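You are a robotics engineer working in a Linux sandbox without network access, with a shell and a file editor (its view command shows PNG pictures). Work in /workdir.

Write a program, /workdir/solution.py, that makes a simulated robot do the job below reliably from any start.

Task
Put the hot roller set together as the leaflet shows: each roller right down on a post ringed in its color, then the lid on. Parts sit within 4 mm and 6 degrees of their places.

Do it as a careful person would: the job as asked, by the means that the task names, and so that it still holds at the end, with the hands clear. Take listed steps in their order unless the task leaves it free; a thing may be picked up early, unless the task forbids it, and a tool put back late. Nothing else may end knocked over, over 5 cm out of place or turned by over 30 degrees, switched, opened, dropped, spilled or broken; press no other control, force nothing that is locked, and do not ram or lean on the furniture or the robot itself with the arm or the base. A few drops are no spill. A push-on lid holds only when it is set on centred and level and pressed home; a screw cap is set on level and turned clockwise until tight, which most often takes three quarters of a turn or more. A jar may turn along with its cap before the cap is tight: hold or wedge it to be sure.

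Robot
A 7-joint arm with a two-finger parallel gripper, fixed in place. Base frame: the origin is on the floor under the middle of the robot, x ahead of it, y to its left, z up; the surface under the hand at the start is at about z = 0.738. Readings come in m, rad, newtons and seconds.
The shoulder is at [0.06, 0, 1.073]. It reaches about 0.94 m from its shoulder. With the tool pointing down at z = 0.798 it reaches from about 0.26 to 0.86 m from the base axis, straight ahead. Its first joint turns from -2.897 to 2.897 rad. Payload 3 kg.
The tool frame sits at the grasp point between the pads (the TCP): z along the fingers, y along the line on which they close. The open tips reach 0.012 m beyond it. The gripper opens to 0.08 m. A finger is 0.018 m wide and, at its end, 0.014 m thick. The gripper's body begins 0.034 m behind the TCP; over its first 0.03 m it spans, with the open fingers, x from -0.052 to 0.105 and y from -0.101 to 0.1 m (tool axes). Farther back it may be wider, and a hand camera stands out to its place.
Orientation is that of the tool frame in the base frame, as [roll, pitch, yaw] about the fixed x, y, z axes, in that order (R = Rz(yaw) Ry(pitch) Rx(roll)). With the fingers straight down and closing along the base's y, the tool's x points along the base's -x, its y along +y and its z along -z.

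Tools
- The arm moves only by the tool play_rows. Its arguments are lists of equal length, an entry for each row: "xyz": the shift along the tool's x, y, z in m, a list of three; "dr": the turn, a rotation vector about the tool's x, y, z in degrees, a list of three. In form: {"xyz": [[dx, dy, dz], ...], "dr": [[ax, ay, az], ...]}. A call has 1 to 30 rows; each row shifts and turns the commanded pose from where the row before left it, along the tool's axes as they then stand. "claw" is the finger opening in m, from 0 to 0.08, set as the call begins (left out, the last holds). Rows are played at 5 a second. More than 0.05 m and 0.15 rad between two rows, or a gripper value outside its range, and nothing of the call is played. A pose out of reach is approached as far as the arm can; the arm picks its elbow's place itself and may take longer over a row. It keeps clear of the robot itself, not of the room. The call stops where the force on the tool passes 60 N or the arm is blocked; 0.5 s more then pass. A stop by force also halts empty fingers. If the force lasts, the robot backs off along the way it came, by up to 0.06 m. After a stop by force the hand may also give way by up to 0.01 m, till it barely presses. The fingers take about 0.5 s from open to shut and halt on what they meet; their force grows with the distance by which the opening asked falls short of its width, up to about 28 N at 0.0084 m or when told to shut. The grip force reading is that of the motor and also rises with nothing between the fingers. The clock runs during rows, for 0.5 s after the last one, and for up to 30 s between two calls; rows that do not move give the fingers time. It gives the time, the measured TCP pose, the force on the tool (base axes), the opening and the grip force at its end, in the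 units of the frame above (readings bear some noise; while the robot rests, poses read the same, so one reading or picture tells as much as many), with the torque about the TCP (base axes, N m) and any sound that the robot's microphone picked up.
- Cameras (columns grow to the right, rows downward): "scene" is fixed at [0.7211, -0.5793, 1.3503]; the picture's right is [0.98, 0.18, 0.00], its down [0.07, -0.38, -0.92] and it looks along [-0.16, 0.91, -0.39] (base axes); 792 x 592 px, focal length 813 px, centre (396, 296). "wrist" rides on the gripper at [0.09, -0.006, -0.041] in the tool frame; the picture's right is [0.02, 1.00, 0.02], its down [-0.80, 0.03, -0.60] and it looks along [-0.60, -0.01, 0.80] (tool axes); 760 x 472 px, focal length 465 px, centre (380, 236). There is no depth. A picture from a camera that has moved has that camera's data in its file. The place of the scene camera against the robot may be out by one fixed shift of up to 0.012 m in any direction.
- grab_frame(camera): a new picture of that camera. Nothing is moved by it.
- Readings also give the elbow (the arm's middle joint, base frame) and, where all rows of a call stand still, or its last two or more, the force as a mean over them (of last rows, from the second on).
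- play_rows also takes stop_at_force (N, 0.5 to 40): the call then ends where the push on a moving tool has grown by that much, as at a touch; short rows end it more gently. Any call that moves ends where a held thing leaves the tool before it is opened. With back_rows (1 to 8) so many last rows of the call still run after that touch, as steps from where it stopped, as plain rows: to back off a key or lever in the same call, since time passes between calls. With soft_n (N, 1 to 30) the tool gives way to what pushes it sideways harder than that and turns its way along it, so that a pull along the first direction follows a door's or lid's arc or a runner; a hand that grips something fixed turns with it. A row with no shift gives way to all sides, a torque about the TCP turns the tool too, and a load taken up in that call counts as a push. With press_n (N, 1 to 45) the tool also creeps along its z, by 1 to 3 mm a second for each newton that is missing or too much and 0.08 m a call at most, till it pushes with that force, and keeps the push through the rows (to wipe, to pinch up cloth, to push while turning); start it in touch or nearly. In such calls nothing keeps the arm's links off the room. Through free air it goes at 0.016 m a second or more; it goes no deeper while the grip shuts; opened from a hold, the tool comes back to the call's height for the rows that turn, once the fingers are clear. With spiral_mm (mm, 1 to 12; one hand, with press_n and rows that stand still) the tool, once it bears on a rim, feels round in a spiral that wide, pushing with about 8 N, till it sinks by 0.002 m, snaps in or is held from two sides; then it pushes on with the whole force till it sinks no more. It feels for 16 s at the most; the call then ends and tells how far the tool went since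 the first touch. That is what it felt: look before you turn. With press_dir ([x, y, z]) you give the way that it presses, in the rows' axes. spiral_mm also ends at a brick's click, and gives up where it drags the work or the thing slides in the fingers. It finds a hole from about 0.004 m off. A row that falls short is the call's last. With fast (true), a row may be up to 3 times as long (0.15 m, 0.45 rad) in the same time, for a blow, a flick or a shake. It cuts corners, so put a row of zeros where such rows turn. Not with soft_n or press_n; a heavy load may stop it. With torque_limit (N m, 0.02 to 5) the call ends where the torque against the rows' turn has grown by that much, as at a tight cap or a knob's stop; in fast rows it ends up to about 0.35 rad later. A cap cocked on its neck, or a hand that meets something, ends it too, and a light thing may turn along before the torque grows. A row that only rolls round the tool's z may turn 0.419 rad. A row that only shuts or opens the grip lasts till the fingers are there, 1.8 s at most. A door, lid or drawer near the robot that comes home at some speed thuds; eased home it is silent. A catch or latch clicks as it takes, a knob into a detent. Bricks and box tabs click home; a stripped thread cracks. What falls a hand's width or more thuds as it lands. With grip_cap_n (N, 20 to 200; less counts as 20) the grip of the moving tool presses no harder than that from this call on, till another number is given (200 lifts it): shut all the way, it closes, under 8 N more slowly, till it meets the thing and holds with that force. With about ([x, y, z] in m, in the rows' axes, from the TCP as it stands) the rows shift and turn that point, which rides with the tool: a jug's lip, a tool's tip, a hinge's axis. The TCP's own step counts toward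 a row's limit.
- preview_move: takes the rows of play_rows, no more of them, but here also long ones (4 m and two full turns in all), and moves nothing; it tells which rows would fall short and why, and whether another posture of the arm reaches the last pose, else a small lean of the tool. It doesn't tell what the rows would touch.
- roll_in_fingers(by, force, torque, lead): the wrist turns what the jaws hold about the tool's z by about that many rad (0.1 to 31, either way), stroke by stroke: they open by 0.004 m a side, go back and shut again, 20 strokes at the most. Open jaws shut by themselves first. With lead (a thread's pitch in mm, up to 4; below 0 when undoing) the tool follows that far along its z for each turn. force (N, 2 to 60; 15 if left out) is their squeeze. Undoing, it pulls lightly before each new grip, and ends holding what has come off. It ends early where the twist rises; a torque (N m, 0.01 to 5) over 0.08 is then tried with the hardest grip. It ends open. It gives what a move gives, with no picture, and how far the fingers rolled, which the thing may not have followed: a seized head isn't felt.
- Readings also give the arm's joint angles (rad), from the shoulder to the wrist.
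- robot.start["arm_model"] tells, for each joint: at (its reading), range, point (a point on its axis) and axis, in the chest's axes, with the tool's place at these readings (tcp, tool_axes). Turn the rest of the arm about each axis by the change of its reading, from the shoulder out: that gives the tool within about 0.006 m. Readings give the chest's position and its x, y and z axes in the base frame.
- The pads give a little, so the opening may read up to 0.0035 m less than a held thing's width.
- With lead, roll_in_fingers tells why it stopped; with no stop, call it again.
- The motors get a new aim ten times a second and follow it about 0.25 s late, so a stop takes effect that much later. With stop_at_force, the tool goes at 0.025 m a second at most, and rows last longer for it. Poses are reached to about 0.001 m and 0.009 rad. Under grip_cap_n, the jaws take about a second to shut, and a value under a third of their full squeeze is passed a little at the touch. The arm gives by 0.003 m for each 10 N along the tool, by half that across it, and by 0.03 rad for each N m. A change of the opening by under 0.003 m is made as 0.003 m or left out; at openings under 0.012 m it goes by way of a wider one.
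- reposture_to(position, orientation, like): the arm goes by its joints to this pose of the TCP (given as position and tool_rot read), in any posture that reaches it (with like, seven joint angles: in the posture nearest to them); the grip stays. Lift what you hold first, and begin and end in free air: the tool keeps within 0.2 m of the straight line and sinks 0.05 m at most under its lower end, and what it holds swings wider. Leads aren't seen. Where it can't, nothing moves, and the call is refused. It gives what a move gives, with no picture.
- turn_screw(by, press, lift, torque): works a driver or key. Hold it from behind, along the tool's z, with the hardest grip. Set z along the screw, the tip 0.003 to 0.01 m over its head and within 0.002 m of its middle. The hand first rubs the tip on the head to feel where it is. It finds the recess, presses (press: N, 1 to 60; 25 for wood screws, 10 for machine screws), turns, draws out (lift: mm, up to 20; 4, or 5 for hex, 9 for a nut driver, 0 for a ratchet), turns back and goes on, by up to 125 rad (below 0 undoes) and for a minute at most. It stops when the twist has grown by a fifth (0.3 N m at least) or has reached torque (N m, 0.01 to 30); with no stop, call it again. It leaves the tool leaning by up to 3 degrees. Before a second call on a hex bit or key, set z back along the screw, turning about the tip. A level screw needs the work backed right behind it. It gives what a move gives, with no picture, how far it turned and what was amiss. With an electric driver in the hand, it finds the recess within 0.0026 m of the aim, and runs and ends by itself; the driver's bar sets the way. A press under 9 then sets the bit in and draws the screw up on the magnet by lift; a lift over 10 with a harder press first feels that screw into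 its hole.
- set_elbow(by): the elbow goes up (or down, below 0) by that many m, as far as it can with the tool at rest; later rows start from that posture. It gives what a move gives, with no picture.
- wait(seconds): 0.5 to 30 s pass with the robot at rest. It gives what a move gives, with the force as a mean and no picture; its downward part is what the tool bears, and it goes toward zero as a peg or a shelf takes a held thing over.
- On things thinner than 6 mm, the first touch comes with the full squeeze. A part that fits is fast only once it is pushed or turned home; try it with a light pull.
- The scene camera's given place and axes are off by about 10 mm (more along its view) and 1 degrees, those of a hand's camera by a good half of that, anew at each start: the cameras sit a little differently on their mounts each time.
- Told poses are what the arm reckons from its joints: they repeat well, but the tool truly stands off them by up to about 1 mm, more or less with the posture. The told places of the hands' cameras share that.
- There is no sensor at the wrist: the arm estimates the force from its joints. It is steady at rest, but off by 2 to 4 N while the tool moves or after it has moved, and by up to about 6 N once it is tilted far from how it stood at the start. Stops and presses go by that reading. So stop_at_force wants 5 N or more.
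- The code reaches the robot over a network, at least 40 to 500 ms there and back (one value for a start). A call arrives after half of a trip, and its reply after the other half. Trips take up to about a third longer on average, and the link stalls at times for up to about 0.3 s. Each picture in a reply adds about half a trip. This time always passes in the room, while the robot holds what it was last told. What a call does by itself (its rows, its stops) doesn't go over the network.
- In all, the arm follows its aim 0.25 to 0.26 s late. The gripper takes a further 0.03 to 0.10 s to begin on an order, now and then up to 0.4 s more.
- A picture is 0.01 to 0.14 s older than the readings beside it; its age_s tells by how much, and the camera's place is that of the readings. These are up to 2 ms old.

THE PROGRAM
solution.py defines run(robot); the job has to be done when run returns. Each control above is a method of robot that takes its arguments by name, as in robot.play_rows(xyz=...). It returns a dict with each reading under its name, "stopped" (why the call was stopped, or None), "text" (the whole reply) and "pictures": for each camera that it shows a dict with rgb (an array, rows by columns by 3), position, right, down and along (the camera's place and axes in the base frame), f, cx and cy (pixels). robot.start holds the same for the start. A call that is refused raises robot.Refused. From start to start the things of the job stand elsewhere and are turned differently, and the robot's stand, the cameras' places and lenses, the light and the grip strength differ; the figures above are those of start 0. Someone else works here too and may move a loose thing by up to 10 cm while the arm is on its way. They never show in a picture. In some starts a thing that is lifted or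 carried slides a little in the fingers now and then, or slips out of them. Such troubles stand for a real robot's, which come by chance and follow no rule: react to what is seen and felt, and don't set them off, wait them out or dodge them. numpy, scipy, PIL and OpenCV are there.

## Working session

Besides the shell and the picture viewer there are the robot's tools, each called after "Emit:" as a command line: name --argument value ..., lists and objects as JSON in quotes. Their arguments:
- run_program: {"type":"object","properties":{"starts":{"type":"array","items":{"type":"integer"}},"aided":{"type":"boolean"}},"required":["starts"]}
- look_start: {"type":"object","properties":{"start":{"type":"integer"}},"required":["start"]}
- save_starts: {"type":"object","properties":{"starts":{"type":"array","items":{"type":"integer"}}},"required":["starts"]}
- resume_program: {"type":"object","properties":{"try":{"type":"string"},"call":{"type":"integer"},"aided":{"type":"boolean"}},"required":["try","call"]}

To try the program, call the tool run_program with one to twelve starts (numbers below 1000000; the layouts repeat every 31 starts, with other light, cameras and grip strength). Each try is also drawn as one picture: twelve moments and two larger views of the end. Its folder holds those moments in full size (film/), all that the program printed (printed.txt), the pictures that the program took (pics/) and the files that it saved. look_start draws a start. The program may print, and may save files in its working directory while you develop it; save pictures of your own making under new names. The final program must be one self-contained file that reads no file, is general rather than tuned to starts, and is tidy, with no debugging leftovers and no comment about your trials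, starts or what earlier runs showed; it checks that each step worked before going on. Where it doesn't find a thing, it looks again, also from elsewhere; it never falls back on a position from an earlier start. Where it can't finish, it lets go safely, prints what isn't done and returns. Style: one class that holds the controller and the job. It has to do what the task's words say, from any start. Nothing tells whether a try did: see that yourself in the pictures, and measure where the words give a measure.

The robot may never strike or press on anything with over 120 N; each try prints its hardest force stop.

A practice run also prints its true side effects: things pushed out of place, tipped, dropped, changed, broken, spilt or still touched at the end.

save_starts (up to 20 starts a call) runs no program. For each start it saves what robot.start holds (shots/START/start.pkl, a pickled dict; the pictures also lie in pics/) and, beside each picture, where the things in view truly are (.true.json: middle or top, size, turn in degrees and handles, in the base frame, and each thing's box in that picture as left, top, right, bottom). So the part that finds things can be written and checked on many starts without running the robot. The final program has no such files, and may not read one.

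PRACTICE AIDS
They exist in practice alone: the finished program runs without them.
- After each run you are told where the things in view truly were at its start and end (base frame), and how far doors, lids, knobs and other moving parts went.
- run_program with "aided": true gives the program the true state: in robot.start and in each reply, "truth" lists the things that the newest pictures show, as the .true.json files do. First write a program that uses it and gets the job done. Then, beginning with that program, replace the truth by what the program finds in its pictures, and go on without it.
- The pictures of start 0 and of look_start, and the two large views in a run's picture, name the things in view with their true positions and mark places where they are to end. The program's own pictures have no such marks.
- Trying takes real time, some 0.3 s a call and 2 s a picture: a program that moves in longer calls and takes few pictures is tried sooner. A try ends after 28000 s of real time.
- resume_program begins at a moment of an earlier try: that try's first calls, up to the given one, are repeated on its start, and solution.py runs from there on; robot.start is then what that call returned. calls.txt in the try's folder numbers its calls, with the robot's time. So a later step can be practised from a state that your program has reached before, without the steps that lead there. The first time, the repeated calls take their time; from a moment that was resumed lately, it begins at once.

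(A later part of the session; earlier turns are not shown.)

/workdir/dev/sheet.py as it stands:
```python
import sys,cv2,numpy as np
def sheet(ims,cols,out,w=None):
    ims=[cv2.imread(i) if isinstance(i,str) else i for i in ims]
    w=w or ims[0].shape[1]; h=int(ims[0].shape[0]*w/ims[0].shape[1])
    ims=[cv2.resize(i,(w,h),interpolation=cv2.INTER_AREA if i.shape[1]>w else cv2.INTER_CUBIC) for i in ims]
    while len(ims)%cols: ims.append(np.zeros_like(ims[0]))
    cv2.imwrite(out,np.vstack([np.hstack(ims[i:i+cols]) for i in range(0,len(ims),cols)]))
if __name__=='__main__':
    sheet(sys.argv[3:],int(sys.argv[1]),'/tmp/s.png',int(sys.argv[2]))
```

```bash
cd /workdir && cat dev/p1_vision.py
```

```text
# ---------------------------------------------------------------------------- geometry

def unit(vector):
    return vector / np.maximum(np.linalg.norm(vector, axis=-1, keepdims=True), 1e-12)


def wrapped(angle, period=2 * np.pi):
    return (angle + period / 2) % period - period / 2


def rotation(vector):
    return Rotation.from_rotvec(vector).as_matrix()


def swing(a, b):
    """The shortest turn from one direction to another, as a rotation vector."""
    normal = np.cross(a, b)
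    return unit(normal) * np.arctan2(np.linalg.norm(normal), a @ b)


def heading(vector):
    return np.arctan2(vector[1], vector[0])


def apart(a, b):
    """Level distance between two points."""
    return np.hypot(a[0] - b[0], a[1] - b[1])


def at_height(point, z):
    return np.array([point[0], point[1], z])


def circle(count):
    angles = np.linspace(0, 2 * np.pi, count, endpoint=False)
    return np.c_[np.cos(angles), np.sin(angles), np.zeros(count)]


def axes_about(axis):
    """A frame with the given z axis and a level y axis."""
    y = rotation(UP * heading(axis))[:, 1]
    return np.c_[np.cross(y, axis), y, axis]


def changed(record, **fields):
    return Record(**{**vars(record), **fields})


def raised(body, height):
    return changed(body, centre=body.centre + UP * height)


def placed(body, points):
    """Points given in a body's own frame, in the frame in which the body is given."""
    return body.centre + np.asarray(points) @ body.axes.T


def carried(frame, body):
    """A body given in a frame, in the frame in which that frame is given."""
    return changed(body, centre=placed(frame, body.centre), axes=frame.axes @ body.axes)


def inverse(frame):
    return Record(centre=-frame.centre @ frame.axes, axes=frame.axes.T)


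def make_roller(colour, scale, centre, axis=UP):
    """A roller; its z axis runs from the open end to the closed one."""
    radius, half = ROLLER_RADIUS[colour] * scale, ROLLER_HEIGHT * scale / 2
    profile = [(radius - 0.0006, -half), (radius, 0.001 - half),
               (radius, half - 0.0015), (radius - 0.001, half)]
    hull = np.vstack([circle(40) * r + UP * z for r, z in profile])
    return Record(colour=colour, centre=centre, axes=axes_about(axis), hull=hull,
                  half=np.array([radius, radius, half]))


def make_knob(scale, centre, yaw):
    """The lid's knob, which stands for the lid; its x axis runs along both."""
    half = KNOB_HALF * scale
    octant = unit(np.array(list(product(range(3), repeat=3))[1:], float))
    corner = half - KNOB_ROUNDING + KNOB_ROUNDING * octant
    hull = np.vstack([corner * signs for signs in product((-1, 1), repeat=3)])
    return Record(colour=None, centre=centre, axes=rotation(UP * yaw), hull=hull, half=half)


def end_of(body, sign):
    return body.centre + sign * body.half[2] * body.axes[:, 2]


def stands(roller):
    return roller.axes[2, 2] > 0.97


def post_feet(heater):
    return placed(heater, POST_PLACES * heater.scale)


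def seat_of(heater, post):
    """The roller as it sits right down on that post."""
    centre = post_feet(heater)[post] + UP * ROLLER_HEIGHT * heater.scale / 2
    return changed(make_roller(POST_COLOURS[post], heater.scale, centre), post=post)


def lid_seat(heater):
    """The knob as it stands with the lid on."""
    centre = heater.centre + UP * (LEDGE_HEIGHT - DECK_HEIGHT + KNOB_HEIGHT) * heater.scale
    return make_knob(heater.scale, centre, heading(heater.axes[:, 0]))


def twist(a, b):
    """The turn about the vertical that lays one body's x axis along another's, either way."""
    return wrapped(heading(b.axes[:, 0]) - heading(a.axes[:, 0]), np.pi)


def in_place(body, seat):
    return max(apart(body.centre, seat.centre), body.centre[2] - seat.centre[2]) < IN_PLACE


def lid_is_on(heater, knob):
    return in_place(knob, lid_seat(heater)) and abs(twist(knob, heater)) < 0.08


def over_heater(heater, point):
    return (np.abs(placed(inverse(heater), point)) < HEATER_HALF * heater.scale)[:2].all()


# ---------------------------------------------------------------------------- pictures

def make_view(picture):
    """A picture with its camera, its whiteness and its tint in each of the rollers' colours."""
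    rgb = cv2.GaussianBlur(picture["rgb"].astype(np.float32), (0, 0), 0.8)
    logs = np.log(rgb + 8)
    red, blue = logs[..., 0] - logs[..., 1], logs[..., 2] - logs[..., 1]
    greyish = np.hypot(red, blue) <= max(0.3, np.percentile(np.hypot(red, blue), 20))
    red, blue = red - np.median(red[greyish]), blue - np.median(blue[greyish])
    chroma, hue = np.hypot(red, blue), np.degrees(np.arctan2(blue, red))
    bluest_pink = np.where(chroma < 0.26, 100, 57)  # pink looks purple where its red is clipped
    hue[(rgb[..., 0] > GLARE) & (hue > 20) & (hue < bluest_pink)] = 20
    glare = np.float32((rgb.max(axis=2) > GLARE) & (chroma < LEAST_TINT))
    tint = {}
    for colour, (low, high) in HUE_RANGE.items():
        inside = (high - low) / 2 - np.abs(wrapped(hue - (low + high) / 2, 360))
        tint[colour] = chroma * np.clip(inside / 8 + 0.5, 0, 1)
    axes = Rotation.from_matrix(np.c_[picture["right"], picture["down"], picture["along"]])
    return Record(rgb=rgb, white=logs.min(axis=2), hue=hue, tint=tint, glare=glare,
                  free=np.ones(hue.shape, np.float32), eye=np.array(picture["position"], float),
                  axes=axes.as_matrix(), f=picture["f"],
                  middle=np.array([picture["cx"], picture["cy"]]) - 0.5)


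def strictly_pink(view):
    """The view with orange reds, which pink only takes on in the shade, not counted as pink."""
    return changed(view, tint={**view.tint, "pink": view.tint["pink"] * (view.hue > 6)})


def corrected(view, error):
    """The view with its camera shifted and turned, along the camera's own axes."""
    return changed(view, eye=view.eye + view.axes @ error[:3], axes=view.axes @ rotation(error[3:]))


def project(view, points):
    local = (points - view.eye) @ view.axes
    return local[..., :2] / np.maximum(local[..., 2:], 0.005) * view.f + view.middle


def rays(view, pixels):
    flat = (np.asarray(pixels) - view.middle) / view.f
    return unit(np.concatenate([flat, np.ones_like(flat[..., :1])], axis=-1) @ view.axes.T)


def on_plane(view, pixels, z):
    directions = rays(view, pixels)
    return view.eye + directions * (z - view.eye[2]) / np.minimum(directions[..., 2:], -0.02)


def sample(image, pixels):
    pixels = np.asarray(pixels)
    values = ndimage.map_coordinates(image, pixels.reshape(-1, 2).T[::-1], order=1)
    return values.reshape(pixels.shape[:-1])


def in_sight(view, points):
    return sample(view.free, project(view, points)) > 0.99


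def level_grid(centre, reach, step):
    offsets = np.arange(-reach, reach + step / 2, step)
    x, y = np.meshgrid(offsets, offsets)
    return centre + np.dstack([x, y, np.zeros_like(x)])


def warped(image, pixels):
    return cv2.remap(image, np.clip(pixels, -9, 9999).astype(np.float32), None, cv2.INTER_LINEAR)


def covered(view, points, margin=0):
    """Mask of the pixels within the outline of some points."""
    mask = np.zeros(view.free.shape, np.uint8)
    hull = cv2.convexHull(np.clip(project(view, points), -5000, 5000).round().astype(np.int32))
    cv2.fillConvexPoly(mask, hull, 1)
    if margin:
        cv2.polylines(mask, [hull], True, 1, 2 * margin)
    return mask > 0


def peaks(response, least, spacing, count):
    rows, columns = np.nonzero((response > least) & (response >= cv2.dilate(
        response, np.ones((spacing, spacing), np.uint8))))
    found = []
    for i in np.argsort(-response[rows, columns])[:20 * count]:
        if all(np.hypot(rows[i] - r, columns[i] - c) > spacing / 2 for r, c in found):
            found.append((rows[i], columns[i]))
    return found[:count]


def find_colours(view):
    """Roughly where on the table the three colours lie close together."""
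    grid = level_grid(at_height(SHOULDER, TABLE_Z + DECK_HEIGHT), 1.0, 0.004)
    pixels = project(view, grid)
    density = np.linalg.norm(grid[..., :2] - SHOULDER[:2], axis=2) < 1.0
    for tint in view.tint.values():
        tint = cv2.morphologyEx(tint, cv2.MORPH_TOPHAT, np.ones((51, 51), np.uint8))
        tint = cv2.morphologyEx(tint, cv2.MORPH_OPEN, np.ones((7, 7), np.uint8))
        density = density * cv2.GaussianBlur(np.float32(warped(tint, pixels) > 0.3), (0, 0), 20)
    return [grid[peak] for peak in peaks(density, 1e-9, 101, 1)]


def find_dots(view, centre, reach):
    """The white dots of roller tops near a point and at its height, as (colour, place)."""
    grid = level_grid(centre, reach, 0.001)
    white = warped(view.white, project(view, grid))
    around = cv2.circle(np.zeros((17, 17), np.uint8), (8, 8), 8, 1)
    dots = []
    for peak in peaks(cv2.blur(white, (3, 3)) - cv2.dilate(white, around), 0.06, 15, 60):
        patch = level_grid(grid[peak], 0.008, 0.0004)
        patch = patch[np.linalg.norm(patch - grid[peak], axis=2) < 0.008]
        values = sample(view.white, project(view, patch))
        low, high = np.percentile(values, [25, 95])
        weights = np.clip((values - low) / (high - low + 1e-6) - 0.35, 1e-9, 0.3)
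        place = np.average(patch, axis=0, weights=weights)
        face = place + circle(16) * 0.009
        tints = {c: sample(view.tint[c], project(view, face)) for c in COLOURS}
        if in_sight(view, face).all() and np.percentile(sum(tints.values()), 15) > 0.06:
            front = unit(at_height(view.eye - place, 0))
            below = place - np.outer(np.linspace(0.008, 0.03, 8), UP)
            sides = {c: sample(view.tint[c], project(view, below + front * ROLLER_RADIUS[c]))
                     for c in COLOURS}
            dots.append((max(COLOURS, key=lambda c: tints[c].mean() + 0.5 * sides[c].mean()), place))
    return dots


def find_rings(view, centre, reach):
    """Thin coloured rings near a point and at its height, as (colour, place)."""
    grid = level_grid(centre, reach, 0.001)
    pixels = project(view, grid)
    distance = np.hypot(*np.mgrid[-29:30, -29:30])
    rings = []
    for colour in COLOURS:
        lines = cv2.morphologyEx(warped(view.tint[colour] * view.free, pixels), cv2.MORPH_TOPHAT,
                                 cv2.getStructuringElement(cv2.MORPH_ELLIPSE, (9, 9)))
        response = np.zeros_like(lines)
        for size in (0.95, 1.0, 1.05):
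            off = np.abs(distance - RING_RADIUS[colour] * size * 1000)
            on, beside = off < 1.2, np.abs(off - 4.5) < 1.2
            kernel = on / on.sum() - beside / beside.sum()
            response = np.maximum(response, cv2.filter2D(np.minimum(lines, 0.25), -1, kernel))
        rings += [(colour, grid[peak]) for peak in peaks(response, 0.055, 25, 4)]
    return rings


def match_heater(marks, scale, z):
    """The heater on whose posts most of the marks lie, colour by colour; None under four."""
    spots = np.array([complex(*place[:2]) for _, place in marks])
    posts = POST_PLACES[:, 0] + 1j * POST_PLACES[:, 1]
    pairs = [(m, p) for m, p in product(range(len(marks)), range(6))
             if marks[m][0] == POST_COLOURS[p]]
    best = []
    for (m1, p1), (m2, p2) in product(pairs, pairs):
        if p1 < p2:
            gain = (spots[m2] - spots[m1]) / (posts[p2] - posts[p1])
            if abs(abs(gain) / scale - 1) < 0.13:
                expected = spots[m1] + gain * (posts - posts[p1])
                hits = {p: spots[m] for m, p in pairs if abs(spots[m] - expected[p]) < 0.006}
                best = max(best, list(hits.items()), key=len)
    if len(best) < 4:
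        return None
    gain, centre = np.polyfit([posts[p] for p, _ in best], [spot for _, spot in best], 1)
    return Record(centre=np.array([centre.real, centre.imag, z]),
                  axes=rotation(UP * np.angle(gain)), scale=abs(gain))


def trace_ring(view, heater, post, span):
    """Pixels along the middle of a post's ring, sought within span of where it should be."""
    colour = POST_COLOURS[post]
    radii = RING_RADIUS[colour] * heater.scale + np.linspace(-span, span, 41)
    pixels = project(view, post_feet(heater)[post] + circle(48)[:, None] * radii[:, None])
    tint = sample(view.tint[colour], pixels)
    ground = np.maximum(tint[:, :3].mean(axis=1), tint[:, -3:].mean(axis=1))
    height = (tint.max(axis=1) - ground) * (sample(view.free, pixels).min(axis=1) > 0.99)
    good = (height > max(0.1, 0.6 * np.percentile(height, 85))) & (height > 1.5 * ground)
    weights = np.maximum(tint - (ground + 0.4 * height)[:, None], 1e-9)[..., None]
    return ((pixels * weights).sum(axis=1) / weights.sum(axis=1))[good]


def ring_misfit(view, heater, post, pixels):
    foot = post_feet(heater)[post]
    radii = np.linalg.norm(on_plane(view, pixels, foot[2]) - foot, axis=1)
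    return radii - RING_RADIUS[POST_COLOURS[post]] * heater.scale


def dots_on_posts(view, heater):
    """The dots that show where a seated roller of their colour has its top, as (post, place)."""
    rise = UP * ROLLER_HEIGHT * heater.scale
    return [(post, place) for colour, place in find_dots(view, heater.centre + rise, 0.09)
            for post, foot in enumerate(post_feet(heater))
            if colour == POST_COLOURS[post] and apart(foot, place) < 0.005]


def track_heater(view, heater):
    """The heater's level place from its rings and the rollers on it; None if it isn't there."""
    dots = dots_on_posts(view, heater)

    def moved(x):
        return changed(heater, centre=heater.centre + [x[0], x[1], 0],
                       axes=rotation(UP * x[2]) @ heater.axes)

    def misfit(x):
        guess = moved(x)
        return np.concatenate(
            [ring_misfit(view, guess, post, pixels) / 0.0004 for post, pixels in traces]
            + [(post_feet(guess)[post] - place)[:2] / 0.002 for post, place in dots]
            + [x / [0.02, 0.02, 0.03]])

    x = np.zeros(3)
    for span in (0.0055, 0.003):
        traces = [(post, trace_ring(view, moved(x), post, span))
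                  for post in range(6) if post not in dict(dots)]
        traces = [(post, pixels) for post, pixels in traces if len(pixels) >= 10]
        x = least_squares(misfit, x, x_scale=0.001, loss="soft_l1").x
    on_rings = sum((np.abs(ring_misfit(view, moved(x), *t)) < 0.0005).sum() for t in traces)
    return moved(x) if on_rings >= 18 or len(dots) >= 3 else None


def find_heater(view, centre, reach, scale):
    """The heater near a point of its deck's height, with or without rollers on it."""
    rise = UP * ROLLER_HEIGHT * scale
    marks = find_dots(view, centre + rise, reach) + find_rings(view, centre, reach)
    return match_heater(marks, scale, centre[2])


def calibrate(views, sightings):
    """Fits the camera's mounting error and the heater to its rings as seen from several sides.

    Gives the error, the heater, and by how much the worst view disagrees with the others.
    """
    traces = [[(post, trace_ring(view, seen, post, 0.004)) for post in range(6)]
              for view, seen in zip(views, sightings)]
< truncated lines 360-388 >
...des = np.diff(pixels[order], axis=0)
    way = np.r_[0, np.cumsum(np.linalg.norm(np.diff(points[order], axis=0), axis=1))]
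    stops = (np.arange(count) + 0.5) / count * way[-1]
    spread = np.column_stack([np.interp(stops, way, column) for column in points[order].T])
    normals = unit(sides[np.searchsorted(way, stops) - 1][:, ::-1] * [1, -1])
    outward = project(view, spread) - pixels.mean(axis=0)
    normals *= np.sign((normals * outward).sum(axis=1, keepdims=True))
    if body.colour:
        local = (spread - body.centre) @ body.axes
        ribbed = np.abs(local[:, 2] + 0.001) < body.half[2] - 0.008
        local[ribbed, :2] *= 1 - ROLLER_WAIST / body.half[0]
        spread = placed(body, local)
    return spread, normals


def find_edges(view, body, span):
    """For the outline's points in sight: how many pixels further out the edge is, and if any."""
    points, normals = outline(view, body)
    steps = np.arange(-span - 3, span + 3.1, 0.5)
    lines = project(view, points)[:, None] + steps[:, None] * normals[:, None]
    bands = lines + np.array([-1.5, 0, 1.5])[:, None, None, None] * normals[:, None, ::-1] * [1, -1]
    rgb = np.stack([sample(view.rgb[..., k], bands).mean(axis=0) for k in range(3)], axis=-1)
    strength = np.linalg.norm(rgb[:, 7:-5] - rgb[:, 5:-7], axis=2)
    free = sample(view.free, lines) > 0.99
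    weight = (free[:, :-12] & free[:, 12:]) * np.exp(-0.7 * (steps[6:-6] / span) ** 2)
    if body.colour:
        tint, glare = (sample(image, bands).mean(axis=0)
                       for image in (view.tint[body.colour], view.glare))
        fading = np.maximum((tint[:, :-12] - 2 * tint[:, 12:]) / 0.2,
                            (glare[:, :-12] - glare[:, 12:]) * 0.5)
        weight = weight * np.clip(fading, 0.3 * (span < 7), 1)
    before, here, after = strength[:, :-2], strength[:, 1:-1], strength[:, 2:]
    score = np.sqrt(here) * weight[:, 1:-1] * ((here >= before) & (here > after) & (here > 2))
    best = np.arange(len(points)), score.argmax(axis=1)
    bend = np.minimum((before - 2 * here + after)[best], -1e-6)
    offsets = steps[7:-7][best[1]] + np.clip(0.25 * (before - after)[best] / bend, -0.5, 0.5)
    seen = free[:, len(steps) // 2]
    return points[seen], normals[seen], offsets[seen], score[best][seen] > 0.6


def fit_outline(views, body, slack, spans=(12, 8, 5, 3, 3), pivot=None):
    """Moves a body onto its edges in the views. Gives it and the share of its outline found.

    slack tells how far it may well be off: along its own axes, and about them at the pivot.
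    """
    pivot = body.centre if pivot is None else pivot
    stiffness = np.diag(1 / np.square(slack))
    x, fitted = np.zeros(6), body
    for span in spans:
        rows, offsets = [], []
        for view in views:
            points, normals, offset, found = find_edges(view, fitted, span)
            motions = [np.broadcast_to(axis, points.shape) for axis in body.axes.T]
            motions += [np.cross(axis, points - pivot - body.axes @ x[:3]) for axis in body.axes.T]
            flow = (project(view, points + 1e-5 * np.array(motions)) - project(view, points)) / 1e-5
            rows.append((flow * normals).sum(axis=2).T[found])
            offsets.append(offset[found])
        rows, offsets, step = np.vstack(rows), np.concatenate(offsets), np.zeros(6)
        for width in np.geomspace(span, span / 4, 6):
            weights = 0.15 / (1 + ((offsets - rows @ step) / width) ** 2) ** 2
            step = np.linalg.solve(rows.T * weights @ rows + stiffness,
                                   rows.T * weights @ offsets - stiffness @ x)
        x += step
        turn = rotation(body.axes @ x[3:])
        fitted = changed(body, centre=pivot + body.axes @ x[:3] + turn @ (body.centre - pivot),
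                         axes=turn @ body.axes)
    edges = [find_edges(view, fitted, 3)[2:] for view in views]
    hits = np.concatenate([found & (np.abs(offset) < 2) for offset, found in edges])
    return fitted, hits.sum() / max(len(hits), 25 * len(views))


def tinted_shares(views, roller):
    """The shares of a roller's area, and of a band round it, that show its colour.

    Glare on the roller hides the colour and counts half.
    """
    counts, hull = np.zeros((2, 2)), placed(roller, roller.hull)
    for view in views:
        band = covered(view, hull, 8) & ~covered(view, hull, 3)
        inside = covered(view, hull)
        tinted = (view.tint[roller.colour] > LEAST_TINT) + 0.5 * view.glare * inside
        for count, area in zip(counts, np.array([inside, band]) & (view.free > 0)):
            count += tinted[area].sum(), area.sum()
    return counts[:, 0] / np.maximum(counts[:, 1], 1)


def is_there(views, body, share):
    """Whether a fitted body shows enough of its outline and, if a roller, of its colour."""
    if share <= 0.62 or not body.colour:
        return share > 0.62
    inside, around = tinted_shares(views, body)
    return inside > 0.55 and around < 0.5


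def confirm(view, body):
    """The body as a close view shows it; None if it has gone from its place."""
    upright = np.abs(body.axes[2])
    fitted, share = fit_outline([view], body, np.r_[0.004 - 0.002 * upright, 1e-4 + 0.05 * upright])
    if not is_there([view], fitted, share) or apart(fitted.centre, body.centre) > 0.005:
        return None
    return fitted if body.colour else body  # the knob is known better from its two views


def find_slide(view, body, tool):
    """A held body where it now is, if it has plainly slid in the fingers; else None."""
    across = np.abs(tool.axes[:, 1] @ body.axes)
    level = 0.003 if body.colour else 0.001  # too little of the knob shows to tell its distance
    slack = np.r_[np.maximum(level, 0.007 * np.abs(body.axes[2])), 0.005 + 0.015 * across]
    fitted, share = fit_outline([view], body, slack, (40, 25, 12, 6, 3, 3), tool.centre)
    before, after = placed(body, body.hull), placed(fitted, fitted.hull)
    across_view = np.linalg.norm(np.cross(after - before, unit(before - view.eye)), axis=1)
    shifts = np.maximum(across_view, 0.4 * np.linalg.norm(after - before, axis=1))
    shifts = shifts[in_sight(view, before)]
    unmoved = fit_outline([view], body, slack / 4, (6, 3, 3), tool.centre)[1]
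    return fitted if len(shifts) and shifts.mean() > 0.0018 and share > unmoved + 0.1 else None


def find_standing(view, centre, reach, scale):
    """The rollers that stand, dot up, near a point of the surface."""
    height = ROLLER_HEIGHT * scale
    rollers = []
    for colour, dot in find_dots(view, centre + UP * height, reach):
        guess = make_roller(colour, scale, dot - UP * height / 2)
        roller, share = fit_outline([view], guess, [0.006] * 3 + [1e-4] * 3, spans=(6, 4, 3))
        top = on_plane(view, project(view, dot), end_of(roller, 1)[2])
        if (apart(top, roller.centre) < 0.002 and abs(top[2] - dot[2]) < 0.014
                and is_there([view], roller, share)):
            rollers.append(changed(roller, centre=top - UP * height / 2))
    return rollers


def crossing(view_a, point_a, view_b, point_b):
    """Where the sight lines through two points pass each other, and by what distance."""
    a, b = unit(point_a - view_a.eye), unit(point_b - view_b.eye)
    s, t = np.linalg.lstsq(np.c_[a, -b], view_b.eye - view_a.eye, rcond=None)[0]
    on_a, on_b = view_a.eye + s * a, view_b.eye + t * b
    return (on_a + on_b) / 2, np.linalg.norm(on_a - on_b)


def without(view, bodies):
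    """The view with what these bodies cover left out."""
    free = view.free.copy()
    for body in bodies:
        free[covered(view, placed(body, body.hull), 4)] = 0
    return changed(view, free=free)


def is_seated(views, seat, others):
    """Whether the views show a roller right at a seat, which other rollers may partly hide."""
    views = [without(view, [other for other in others
                            if apart(other.centre, view.eye) < apart(seat.centre, view.eye) - 0.001])
             for view in views]
    fits = [fit_outline(views, raised(seat, height), [0.003] * 3 + [1e-4] * 3, (8, 5, 3))
            for height in (0.0, 0.006, 0.012)]
    roller, share = max(fits, key=lambda fit: fit[1])
    return is_there(views, roller, share) and np.linalg.norm(roller.centre - seat.centre) < IN_PLACE


def find_patches(view, colour, centre, reach):
    """Patches of a roller's colour and about its size, near a point and at its height."""
    grid = level_grid(centre, reach, 0.002)
    mask = np.uint8(warped(view.tint[colour] * view.free, project(view, grid)) > LEAST_TINT)
    for operation, size in ((cv2.MORPH_TOPHAT, 41), (cv2.MORPH_OPEN, 7)):
        disc = cv2.getStructuringElement(cv2.MORPH_ELLIPSE, (size, size))
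        mask = cv2.morphologyEx(mask, operation, disc)
    labels, count = ndimage.label(mask)
    patches = [grid[labels == label + 1] for label in range(count)]
    area = 2 * ROLLER_RADIUS[colour] * ROLLER_HEIGHT / 0.002 ** 2
    return [patch.mean(axis=0) for patch in patches if 0.25 < len(patch) / area < 4.5]


def closed_end_vote(views, roller):
    """Above 0 where the roller's z end shows a pale dot, or its other end a dark hole."""
    vote = 0.0
    for view, sign in product(views, (1, -1)):
        middle, round_it = end_of(roller, sign), circle(16) @ roller.axes.T
        facing = sign * roller.axes[:, 2] @ unit(view.eye - middle)
        if facing > 0.2 and in_sight(view, middle + round_it * 0.003).all():
            inner, outer = (sample(view.white, project(view, middle + round_it * radius))
                            for radius in (0.0025, roller.half[0] - 0.0035))
            contrast = np.percentile(inner, 70) - np.median(outer)
            contrast += 0.3 * sample(view.glare, project(view, middle + round_it * 0.0025)).mean()
            vote += sign * facing ** 2 * np.clip(contrast - 0.1, -0.5, 0.5)
    return vote


def guess_fallen(views, colour, near, centres, scale):
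    """Rollers in all positions, each at the centre where it fits the colour best; best first."""
    images = [np.float32(np.where(view.tint[colour] > LEAST_TINT, view.free, -view.free)[::3, ::3])
              for view in views]
    pixels = [project(view, centres) / 3 for view in views]
    guesses = []
    for axis in [UP, *circle(24)[:12], *unit(circle(16) + 0.5 * UP), *unit(circle(10) + 1.5 * UP)]:
        roller, score = make_roller(colour, scale, near, axis), 0
        hull = placed(roller, roller.hull)
        for view, image, at in zip(views, images, pixels):
            window = changed(view, free=np.ones((81, 81)), f=view.f / 3,
                             middle=40 - (project(view, near) - view.middle) / 3)
            inside = covered(window, hull)
            band = covered(window, hull, 4) & ~inside
            kernel = inside / inside.sum() - 0.7 * band / max(band.sum(), 1)
            score = score + warped(cv2.filter2D(image, -1, kernel), at)
        guesses.append((score.max(), changed(roller, centre=centres.reshape(-1, 3)[score.argmax()])))
    return [roller for _, roller in sorted(guesses, key=lambda guess: -guess[0])]


def fit_fallen(views, colour, place, scale):
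    """A roller in any position near a place, from views all round it; None if none is there.

    Which of its ends is the closed one is left open.
    """
    centres = np.vstack([level_grid(place + UP * z, 0.068, 0.004)
                         for z in np.arange(-0.016, 0.11, 0.005)])
    near = guess_fallen(views, colour, place, centres, scale)[0].centre
    best, best_score = None, 0.0
    for guess in guess_fallen(views, colour, near, centres, scale)[:5]:
        roller, share = fit_outline(views, guess, [0.01] * 3 + [0.3, 0.3, 1e-4],
                                    (15, 12, 8, 5, 3, 3))
        inside, around = tinted_shares(views, roller)
        if is_there(views, roller, share) and share + inside - around > best_score:
            best, best_score = roller, share + inside - around
    return best


def find_bars(view, centre, reach, scale):
    """Pale bars like the knob's top near a point and at its height, as (contrast, place, yaw)."""
    grid = level_grid(centre, reach, 0.002)
    pixels = project(view, grid)
    pale = cv2.morphologyEx(warped(view.white, pixels), cv2.MORPH_OPEN, np.ones((4, 4), np.uint8))
    pale = cv2.morphologyEx(pale, cv2.MORPH_TOPHAT,
                            cv2.getStructuringElement(cv2.MORPH_ELLIPSE, (23, 23)))
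    pale = cv2.GaussianBlur(pale * warped(view.free, pixels), (0, 0), 4)
    length, width, depth = KNOB_HALF * scale
    frames = Rotation.from_rotvec(np.outer(np.arange(18) * np.pi / 18, UP)).as_matrix()
    row = np.linspace(-1, 1, 5)
    face = np.array([[x * (length - 0.004), y * (width - 0.0035), 0] for x in row for y in (-1, 1)])
    sides = [np.c_[row * (length - 0.005), [s * (width + 0.003)] * 5, 0 * row] for s in (-1, 1)]
    sides += [np.c_[[s * (length + 0.003)] * 5, row * (width - 0.004), 0 * row] for s in (-1, 1)]
    face = np.einsum("aij,pj->api", frames, face)
    sides = np.einsum("aij,spj->aspi", frames, np.array(sides))
    bars = []
    for peak in peaks(pale, 0.04, 11, 25):
        places = level_grid(grid[peak], 0.012, 0.002).reshape(-1, 1, 1, 3)
        facing = sides.mean(axis=2) @ (view.eye - grid[peak]) > 0
        beside = places[:, None] + sides - facing[..., None, None] * UP * 2 * depth
        inner = sample(view.white, project(view, places + face))
        outer = sample(view.white, project(view, beside))
        outer = np.where(outer > 0, outer, 9).mean(axis=-1)
        steps = np.clip(inner.min(axis=-1)[..., None] - outer, -0.3, 0.4)
        score = steps.min(axis=-1) + steps.mean(axis=-1) - 2 * inner.std(axis=-1)
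        i, j = np.unravel_index(score.argmax(), score.shape)
        top = project(view, places[i, 0] + face[j])
        if score[i, j] > 0.1 and sum(sample(view.tint[c], top).mean() for c in COLOURS) < 0.25:
            bars.append((score[i, j], places[i].ravel(), j * np.pi / 18))
    return sorted(bars, key=lambda bar: -bar[0])


def fit_knob(views, sightings, scale):
    """The knob from the bars that were seen in each of the views; None if no two agree."""
    best, best_share = None, 0.76
    for a, b in product(range(len(views)), repeat=2):
        for (_, place_a, yaw_a), (_, place_b, yaw_b) in product(sightings[a], sightings[b]):
            top, miss = crossing(views[a], place_a, views[b], place_b)
            turn = wrapped(yaw_b - yaw_a, np.pi)
            if a < b and miss < 0.007 and abs(turn) < 0.5 and abs(top[2] - place_a[2]) < 0.05:
                guess = make_knob(scale, top - UP * KNOB_HALF[2] * scale, yaw_a + turn / 2)
                for lean, bonus in ((0.003, 0.06), (0.3, 0.0)):
                    knob, share = fit_outline(views, guess, [0.005] * 3 + [lean, lean, 0.2],
                                              spans=(8, 8, 6, 4, 3, 3))
                    if share + bonus > best_share:
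                        best, best_share = knob, share + bonus
    return best
```

```bash
cd /workdir && cat dev/p2_plan.py; cat dev/wrap.py dev/inj.py; cat dev/lib.py; cat dev/brief.sh
```

```text
# ---------------------------------------------------------------------------- poses and grips

def pointing(yaw, tilt=0.0):
    """Tool axes with the fingers down, tilted towards the yaw, and the camera behind them."""
    return rotation(UP * yaw) @ rotation([0, -tilt, 0]) @ FINGERS_DOWN


def attitude(pose):
    """The tool's two leans and its yaw, the yaw within the turn that the wrist allows."""
    lean = swing(-UP, pose.axes[:, 2])
    middle = heading(pose.centre - SHOULDER) + YAW_MIDDLE
    yaw = middle + wrapped(heading(-rotation(-lean) @ pose.axes[:, 0]) - middle)
    return rotation(-UP * yaw) @ lean + UP * yaw


def stretch(pose):
    """How far the wrist is from the shoulder."""
    along = pose.axes[:, 2]
    flange = pose.centre - 0.207 * along - SHOULDER
    return np.linalg.norm(flange - 0.088 * unit(flange - along * (flange @ along)))


def path(start, goal, step=0.035, turn=0.13):
    """Poses on the straight way to a goal, a step or a turn apart."""
    first, last = attitude(start), attitude(goal)
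    angle = np.linalg.norm((last - first)[:2]) + abs((last - first)[2])
    count = int(max(np.linalg.norm(goal.centre - start.centre) / step, angle / turn)) + 2
    return [Record(centre=centre, axes=rotation(UP * yaw) @ rotation([x, y, 0]) @ FINGERS_DOWN)
            for centre, (x, y, yaw) in zip(np.linspace(start.centre, goal.centre, count)[1:],
                                           np.linspace(first, last, count)[1:])]


def rows_of(poses):
    steps = [carried(inverse(a), b) for a, b in zip(poses, poses[1:])]
    turns = Rotation.from_matrix([step.axes for step in steps]).as_rotvec()
    return {"xyz": [step.centre.tolist() for step in steps], "dr": np.degrees(turns).tolist()}


def view_pose(target, distance, turn, tilt, obstacles):
    """A tool pose from which the camera faces a target, turned off the arm's direction.

    It is swung back about the target as far as the arm's reach and the obstacles call for.
    """
    bearing = rotation(UP * heading(target - SHOULDER))
    for back in np.arange(0, 0.8, 0.04):
        axes = bearing @ rotation([0, -back, 0]) @ pointing(turn, tilt)
        pose = Record(centre=target - axes @ (CAMERA_PLACE + distance * CAMERA_AIM), axes=axes)
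        if stretch(pose) < MAX_STRETCH - 0.005 and clearance(pose, HAND_BOXES, obstacles) > 0.015:
            break
    return pose


def box_surface(half):
    """Points on the faces of a box about the origin."""
    points = np.array(list(product(*(np.linspace(-h, h, int(h / 0.005) + 2) for h in half))))
    return points[(np.abs(points) >= np.array(half) - 1e-9).any(axis=1)]


def rod_surface(radius, half):
    """Points on the wall and the axis of an upright cylinder about the origin."""
    section = np.vstack([circle(16) * radius, np.zeros(3)])
    return np.vstack([section + UP * z for z in np.linspace(-half, half, 7)])


def surface(body):
    """Points on a roller, or on a knob and the lid under it."""
    if body.colour:
        return placed(body, rod_surface(body.half[0], body.half[2]))
    half = LID_HALF * body.half[0] / KNOB_HALF[0]
    lid = box_surface(half) - UP * (half[2] + body.half[2])
    return placed(body, np.vstack([lid, box_surface(body.half)]))


def heater_surface(heater):
    posts = [place + UP * POST_HEIGHT / 2 + rod_surface(POST_RADIUS[colour], POST_HEIGHT / 2)
             for colour, place in zip(POST_COLOURS, POST_PLACES)]
    base = box_surface(HEATER_HALF) - UP * HEATER_HALF[2]
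    return placed(heater, np.vstack([base, *posts]) * heater.scale)


def leaflet_surface(site):
    return placed(site, [[x, LEAFLET_BEHIND + LEAFLET_SLOPE * z, z - DECK_HEIGHT]
                         for x in np.arange(-0.3, 0.3, 0.015) for z in np.arange(0, 0.28, 0.015)])


def depth_of(axes, boxes):
    """How far boxes of the hand reach below the TCP."""
    down = -axes[2]
    return (boxes * [down[0], abs(down[1]), down[2]]).max(axis=1).sum(axis=1).max()


def clearance(pose, boxes, points):
    """The least gap between boxes of the hand and some points."""
    local = (points - pose.centre) @ pose.axes
    local[:, 1] = np.abs(local[:, 1])
    local = local[(local < [0.14, 0.13, 0.035]).all(axis=1) & (local[:, 0] > -0.1), None]
    return np.maximum(boxes[:, 0] - local, local - boxes[:, 1]).max(axis=2).min(initial=0.02)


def either_way(degrees):
    return np.radians(sorted({sign * angle % 360 for angle in degrees for sign in (1, -1)}))


def grip_kinds(body):
    """Ways to hold a body, as tool poses in its frame."""
    def kind(axes, height, width, drawback, back=GRIP_BACK):
        return Record(centre=UP * height - back * axes[:, 2], axes=axes, width=width, cost=drawback)

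    length, width, height = 2 * body.half
    if not body.colour:
        return [kind(pointing(yaw, lean), 0.008 * abs(np.sin(lean)), across, drawback)
                for yaw, across, drawback in ((0, width, 0), (np.pi / 2, length, 0.5))
                for lean in either_way(KNOB_LEANS)]
    kinds = [kind(rotation([lean, 0, 0]), 0, height, 0.5) for lean in either_way([90])]
    for share, drawback, leans in WALL_GRIPS:
        for lean in either_way(leans):
            sine, cosine, back = abs(np.sin(lean)), abs(np.cos(lean)), GRIP_BACK
            if sine > 0.6 and not drawback:  # as deep as the table allows round a lying roller
                back = max(0, FINGER_BOXES[0, 1] @ [cosine, 0, sine] + 0.002 - width / 2) / sine
            kinds.append(kind(pointing(0, lean), share * height, width, drawback, back))
    return kinds


def grips(body, obstacles, floor, least_gap=0.001):
    """Tool poses that hold a body within reach and clear of the obstacles, the best first.

    Grips of one kind hold it alike, so it can be taken by one and set down by another.
    """
    itself = surface(body)
    floor = min(floor, itself[:, 2].min())
    spins = [body.axes @ rotation(UP * heading(way)) for way in circle(24 if body.colour else 2)]
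    found = []
    for (number, kind), spin in product(enumerate(grip_kinds(body)), spins):
        axes = spin @ kind.axes
        if axes[2, 2] > -0.3 or abs(axes[2, 1]) > 0.6:
            continue
        grip = changed(kind, centre=body.centre + spin @ kind.centre, axes=axes, body=body,
                       kind=number)
        boxes = np.vstack([HAND_BOXES, FINGER_BOXES + [0, (kind.width + GRIP_PLAY) / 2, 0]])
        if grip.centre[2] - depth_of(axes, boxes) < floor or stretch(grip) > MAX_STRETCH:
            continue
        gap = clearance(grip, boxes, obstacles)
        if gap > least_gap and clearance(grip, HAND_BOXES, itself) > 0:
            yaw = attitude(grip)[2] - heading(grip.centre - SHOULDER)
            if abs(yaw - YAW_MIDDLE) < YAW_RANGE:
                grip.cost += (2 * (1 + axes[2, 2]) + abs(axes[2, 1]) + 0.02 * abs(yaw)
                              + 1.5 * np.exp(-gap / 0.004))
                found.append(grip)
    return sorted(found, key=lambda grip: grip.cost)


def roomy_kinds(body, obstacles, floor):
    """The kinds of grip in which a body and the hand are well clear of the obstacles."""
    if KDTree(obstacles).query(surface(body))[0].min() < 0.035:
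        return set()
    return {grip.kind for grip in grips(body, obstacles, floor, 0.018)}


def aimed(pose, held, goal):
    """The tool pose nearest to the given one that brings a held body to its goal."""
    axes = rotation(swing(pose.axes @ held.axes[:, 2], goal.axes[:, 2])) @ pose.axes
    if not goal.colour:
        axes = rotation(UP * twist(changed(held, axes=axes @ held.axes), goal)) @ axes
    return changed(pose, centre=goal.centre - axes @ held.centre, axes=axes)


# ======== DEV WRAPPER
import pickle as _pk, time as _tm, traceback as _tb, builtins as _bi
_f=open('out.txt','w')
def _log(*a): _f.write(' '.join(map(str,a))+'\n'); _f.flush()
def print(*a): _log('PRINT',*a)
np.set_printoptions(precision=1,suppress=True,linewidth=200)
INJECT=None
class _Proxy:
    def __init__(s,r): s.r=r; s.start=r.start; s.Refused=r.Refused; s.n=0; s.pics=[]; s.last=r.start; s.job=None; s.npre=0
    def grab_frame(s,**k):
        s.n+=1; r=s.r.grab_frame(**k); p=dict(r['pictures'][k['camera']]); p['rgb']=cv2.imencode('.png',p['rgb'])[1]
        s.pics.append((s.n,k['camera'],{q:s.last[q] for q in('position','tool_rot','width','joint angles','elbow')},p,r.get('truth'),list(_stack))); return r
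    def preview_move(s,**k):
        s.n+=1; r=s.r.preview_move(**k)
        if 'every row is in reach' not in r['text']: _log('    preview',s.n,r['text'][:200].replace('\n',' '))
        return r
    def reposture_to(s,**k):
        s.n+=1; b=s.last
        try: r=s.last=s.r.reposture_to(**k)
        except s.Refused as e: _log('    call reposture refused',e); raise
        _log('    reposture',s.n,b['joint angles'],r['joint angles'],'%.1f'%(r['time']-b['time']),r['stopped'],(np.array(r['position'])-b['position'])*1000); return r
    def play_rows(s,**k):
        if INJECT: k=INJECT(s,k) or k
        s.n+=1; r=s.last=s.r.play_rows(**k)
        ex={q:v for q,v in r.items() if q not in ['stopped','text','time','position','tool_rot','contact_force','ft_torque','width','gripper_force','joint angles','elbow',"joints allow a turn about the tool's z of",'chest position','chest axes','truth','pictures'] and 'mean' not in q and 'stopped' not in q}
        if ex or (r['stopped'] and 'as much as was asked' not in r['stopped']): _log('    call',s.n,r['time'],(r['stopped'] or '')[11:48],r['width'],ex or '',_stack,s.job.site and placed(inverse(s.job.site),r['position'])*1000)
        return r
_stack=[]
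def _show(j,x):
    loc=lambda p:(placed(inverse(j.site),p)+UP*DECK_HEIGHT*j.scale)*1000 if j.site else p*1000
    if isinstance(x,Record):
        if hasattr(x,'kind'):
            a=attitude(x); return 'grip k%s %s lean %s psi %.0f cost %.2f'%('e' if abs(x.axes[:,1]@x.body.axes[:,2])>.9 else '%.0f'%np.degrees(np.arctan2(x.axes[:,0]@x.body.axes[:,2],-x.axes[:,2]@x.body.axes[:,2])),loc(x.centre),np.degrees(a[:2]),np.degrees(a[2]-heading(x.centre-SHOULDER)),getattr(x,'cost',0))
        if hasattr(x,'colour'): return '%s %s'%(x.colour or 'knob',loc(x.centre))+('' if x.axes[2,2]>.9999 else ' axis %s'%(j.site.axes.T@x.axes[:,2]*100))+('' if x.colour else ' yaw %.1f'%np.degrees(twist(j.heater,x)))
        if hasattr(x,'scale'): return 'heater %s yaw %.1f s %.3f'%(x.centre*1000,np.degrees(heading(x.axes[:,0])),x.scale)
        return '.'
    if isinstance(x,(list,tuple)): return '; '.join(_show(j,y) for y in x)
    if isinstance(x,float): return '%.1f'%(x*1000)
    return str(x)
def _hold(j,a,r,b):
    o='' if b is j.held else 'SLID %s %s'%((j.held.centre-b.centre)*1000,np.degrees(swing(b.axes[:,2],j.held.axes[:,2])))
    T=[x for x in j.robot.pics[-1][4] or [] if (b.colour or 'lid') in x['name']]
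    if T:
        x=min(T,key=lambda x:np.linalg.norm(x['centre']-j.tool.centre)); c=placed(b,UP*(0 if b.colour else -.0396*j.scale)); e=(placed(inverse(j.tool),x['centre'])-c)*1000
        if o or abs(e).max()>2.5 or 2<x['tilt']<80: o+=' TRUE %s tilt %s'%(e,x['tilt'])
    return o or None
def _trace(name,f):
    m=getattr(HotRollerJob,name)
    def w(j,*a,**k):
        _stack.append(name); before=j.held
        try: r=m(j,*a,**k)
        finally: _stack.pop()
        o=f(j,a,r,before)
        if o is not None: _log('%d/p%d t%.0f'%(j.robot.n,len(j.robot.pics)-1,j.robot.last['time']),name,_show(j,o))
        return r
    setattr(HotRollerJob,name,w)
for _n,_g in dict(measure_site=lambda j,a,r,b:[j.heater,str(j.camera_error*1000)],locate_heater=lambda j,a,r,b:j.heater,check_posts=lambda j,a,r,b:[str(j.filled),j.heater],
    locate_rollers=lambda j,a,r,b:j.loose,inspect=lambda j,a,r,b:[a[0],str(placed(inverse(j.site),a[1])*1000)],locate_lid=lambda j,a,r,b:[j.knob,j.lid_on],sight_knob=lambda j,a,r,b:[r],plan=lambda j,a,r,b:[r],
    lower=lambda j,a,r,b:[r,str(j.robot.last['contact_force'])],pick=lambda j,a,r,b:[str(j.held.centre*1000),j.width],check_hold=_hold,
    set_down=lambda j,a,r,b:'',put_on_heater=lambda j,a,r,b:None,travel=lambda j,a,r,b:None).items(): _trace(_n,_g)
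def run(robot):
    p=_Proxy(robot); j=p.job=HotRollerJob(p); t=_tm.process_time()
    try: j.run()
    except Exception: _log(_tb.format_exc()); raise
    finally:
        _log('cpu %.0f time %.0f calls %d pics %d'%(_tm.process_time()-t,p.last['time'],p.n,len(p.pics)))
        _pk.dump((j.camera_error,j.site,p.pics),open('log.pkl','wb'))
_rng=None; _left={True:2,False:1}; SEED=1; PROB=.35
def INJECT(s,k):
    global _rng,_left
    if _rng is None: _rng=np.random.default_rng(int(s.start['position'][0]*1e4+s.start['position'][2]*1e7)+SEED)
    j=s.job
    if j.held and _left[bool(j.held.colour)] and _stack[-2:]==['put_on_heater','travel'] and len(k['xyz'])>9 and _rng.random()<(PROB if j.held.colour else .6):
        _left[bool(j.held.colour)]-=1; n=int(_rng.integers(3,len(k['xyz'])-1))
        r=s.r.play_rows(xyz=k['xyz'][:n],dr=(np.array(k['dr'][:n])+np.r_[_rng.normal(0,6,2),0]/n*(np.abs(k['dr'][:n]).max()<6)).tolist())
        _log('INJ drop',j.held.colour,n,len(k['xyz']),placed(inverse(j.site),r['position'])*1000)
        s.r.play_rows(xyz=[np.r_[_rng.normal(0,.008,2),0].tolist()]*3,dr=[[0,0,0]]*3,claw=min(j.width+.015,.08)); s.n+=2
        return dict(xyz=[[0,0,0]],dr=[[0,0,0]],claw=0.)
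import pickle,glob,sys,time
sys.path.insert(0,'/workdir/dev')
from sheet import sheet
for _p in sorted(glob.glob('/workdir/dev/p[0-9]_*.py')): exec(compile(open(_p).read(),_p,'exec'))
np.set_printoptions(precision=1,suppress=True,linewidth=200)
def mkview(l,r):
    v=make_view(r['pictures']['wrist']); v.tool=Record(centre=np.array(l['position']),axes=Rotation.from_euler('xyz',l['tool_rot']).as_matrix()); v.width=l['width']; v.truth=r.get('truth'); return v
def mask(v):
    for s in(-1,1):
        pts=np.array([[x,s*(v.width/2+y),z] for x in(-.011,.011) for y,z in((-.001,.013),(.016,.013),(-.001,-.034),(.03,-.034))])
        v.free[covered(v,placed(v.tool,pts),4)]=0
    return v
def draw(v,bodies,crop=None):
    im=v.rgb[...,::-1].clip(0,255).astype(np.uint8).copy(); k=1;o=np.zeros(2)
    if crop:
        c=project(v,bodies[0].centre); k=300/crop; o=c-crop/2
        im=cv2.warpAffine(im,np.array([[k,0,-o[0]*k],[0,k,-o[1]*k]]),(300,300),flags=cv2.INTER_CUBIC)
    for b,col in zip(bodies,[(0,255,255),(0,0,255)]+[(0,255,0)]*9):
        for u in (project(v,outline(v,b)[0])-o)*k: cv2.circle(im,tuple(int(round(x)) for x in np.clip(u,-999,2000)),1 if not crop else 0,col,-1)
    return im
def load(run):
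    err,site,P=pickle.load(open(f'/workdir/runs/{run}/log.pkl','rb'))
    def get(i):
        n,cam,l,p,tr,st=P[i]; p=dict(p,rgb=cv2.imdecode(p['rgb'],1)); v=mask(corrected(mkview(l,dict(pictures=dict(wrist=p),truth=tr)),err)); v.stack=st; return v
    return site,get,P
#!/bin/bash
for d in /workdir/runs/$1_*; do echo "== $(basename $d) $(tail -1 $d/out.txt) $(grep -c 'PRINT Done' $d/out.txt)"; grep -E 'PRINT (S|N)|INJ|SLID|TRUE|    call|preview|knob None|Error' $d/out.txt | grep -v slipped | uniq | cut -c1-150 | head -${2:-8}; done
```

```bash
cd /workdir && for s in 139 144 145 146 149; do echo "=== $s"; ls runs/020_start$s | head -20 | tr '\n' ' '; echo; grep -n 'INJ' runs/020_start$s/out.txt; done; ls runs/020_start144/film | head -30; sed -n 1,200p runs/020_start139/out.txt | cut -c1-220 | tail -45
```

```text
=== 139
calls.txt film film.png log.pkl out.txt pics printed.txt solution.py 
7:INJ drop pink 5 12 [ 91.5 -73.2 125.6]
36:INJ drop pink 9 17 [145.    9.5 131.5]
=== 144
calls.txt film film.png log.pkl out.txt pics printed.txt solution.py 
13:INJ drop pink 7 16 [182.5   3.3 121.5]
65:INJ drop teal 11 14 [ 26.8  37.2 109.1]
128:INJ drop None 10 14 [-77.6  -3.  210.8]
=== 145
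calls.txt film film.png log.pkl out.txt pics printed.txt solution.py 
7:INJ drop pink 9 12 [-25.1 -35.1 121. ]
31:INJ drop pink 5 21 [ -85.2 -198.7  131.1]
89:INJ drop None 13 17 [-53.5   8.5 171.6]
=== 146
calls.txt film film.png log.pkl out.txt pics printed.txt solution.py 
13:INJ drop pink 14 16 [-57.2  31.6 119.7]
43:INJ drop purple 13 15 [ 52.7 -30.9 127.9]
52:INJ drop None 14 20 [-85.6  -7.4 179.3]
=== 149
calls.txt film film.png log.pkl out.txt pics printed.txt solution.py 
7:INJ drop pink 11 16 [ 42.7  23.  127.9]
19:INJ drop pink 5 16 [-15.2 -24.5 182.1]
00_0s.png
01_48s.png
02_99s.png
03_171s.png
04_288s.png
05_443s.png
06_613s.png
07_795s.png
08_983s.png
09_1219s.png
10_1505s.png
11_1771s.png
    reposture 228 [-0.271, 0.321, 0.756, 1.866, -0.255, 1.047, -0.583] [0.4, 0.241, 0.023, 1.871, -0.007, 1.023, -0.745] 2.1 None [0.4 0.6 0.1]
231/p84 t443 sight_knob knob [-262.2  -10.5   87.7] yaw -44.2
235/p86 t451 sight_knob knob [-262.4  -11.1   88.4] yaw -43.6
235/p86 t451 locate_lid knob [-262.4  -11.1   88.4] yaw -43.6; False
235/p86 t451 plan None
235/p86 t451 plan None
237/p86 t451 plan grip ke [120.  -33.5  18.9] lean [  0.1 -15. ] psi 70 cost 3.20; grip ke [   0.  -200.    13.1] lean [ 0. -0.] psi -0 cost 0.51
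240/p87 t461 lower 31.9; [-0.2, 0.3, 1.9]
PRINT Setback: the hand met something on its way down.
246/p89 t472 check_posts {1}; heater [666.6  33.1 798.4] yaw -87.1 s 1.001
256/p94 t489 inspect pink; [120.8 -35.5 -27. ]
256/p94 t489 locate_rollers teal [301.2  59.6  30.6]; purple [283.5 -88.7  32.4]; purple [195.1  86.   30.9]; teal [ 200.4 -200.1   26.7]; pink [118.7 -32.6  13.1] axis [-51.7 -85.6   0.3]
260/p96 t498 sight_knob knob [-262.4  -10.6   88. ] yaw -44.5
264/p98 t506 sight_knob knob [-262.6  -10.6   87.7] yaw -44.1
264/p98 t506 locate_lid knob [-262.6  -10.6   87.7] yaw -44.1; False
264/p98 t506 plan None
264/p98 t506 plan None
266/p98 t506 plan grip ke [121.3 -34.2  18.3] lean [  0.2 -30. ] psi 71 cost 4.15; grip ke [   0.  -200.    13.1] lean [ 0. -0.] psi -0 cost 0.51
269/p99 t517 lower 30.3; [0.6, 0.0, 3.0]
PRINT Setback: the hand met something on its way down.
275/p101 t528 check_posts {1}; heater [666.6  33.1 798.4] yaw -87.1 s 1.001
285/p106 t546 inspect pink; [123.6 -39.  -27. ]
285/p106 t546 locate_rollers teal [301.2  59.5  30.7]; purple [283.6 -88.7  32.3]; purple [195.1  85.7  31.1]; teal [ 200.9 -201.1   27.6]; pink [118.8 -32.7  13.3] axis [-51.8 -85.6   0.1]
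289/p108 t555 sight_knob knob [-262.5  -10.6   88.2] yaw -44.2
293/p110 t563 sight_knob knob [-262.6  -10.8   88. ] yaw -44.1
293/p110 t563 locate_lid knob [-262.6  -10.8   88. ] yaw -44.1; False
293/p110 t563 plan None
293/p110 t563 plan None
295/p110 t563 plan grip ke [120.1 -33.5  19.1] lean [  0.1 -15. ] psi 70 cost 5.04; grip ke [   0.  -200.    13.1] lean [ 0. -0.] psi -0 cost 0.51
298/p111 t574 lower 31.5; [-1.3, -0.1, 1.7]
PRINT Setback: the hand met something on its way down.
304/p113 t584 check_posts {1}; heater [666.6  33.1 798.4] yaw -87.1 s 1.001
316/p119 t607 inspect pink; [126.  -35.4 -27. ]
316/p119 t607 locate_rollers teal [301.3  60.1  30.2]; purple [283.4 -88.6  32.4]; purple [194.8  85.9  31. ]; teal [ 200.5 -200.3   27. ]; pink [118.6 -32.6  13.2] axis [-51.8 -85.5   0. ]
    reposture 318 [-0.202, 0.307, 0.679, 1.862, -0.22, 1.047, -0.604] [0.421, 0.246, -0.002, 1.864, 0.002, 1.033, -0.75] 2.1 None [0.2 0.4 0.4]
321/p121 t618 sight_knob knob [-262.4  -10.6   88. ] yaw -44.3
325/p123 t627 sight_knob knob [-262.8  -10.7   87.6] yaw -44.1
325/p123 t627 locate_lid knob [-262.8  -10.7   87.6] yaw -44.1; False
325/p123 t627 plan None
325/p123 t627 plan None
327/p123 t627 plan grip ke [121.2 -34.1  18.3] lean [  0. -30.] psi 71 cost 6.06; grip ke [   0.  -200.    13.1] lean [ 0. -0.] psi -0 cost 0.51
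330/p124 t638 lower 30.5; [0.6, -1.1, 1.0]
PRINT Setback: the hand met something on its way down.
PRINT Not done. Not in place: a pink roller, a teal roller, a teal roller, a purple roller, a purple roller, the lid.
cpu 52 time 642 calls 332 pics 125
```

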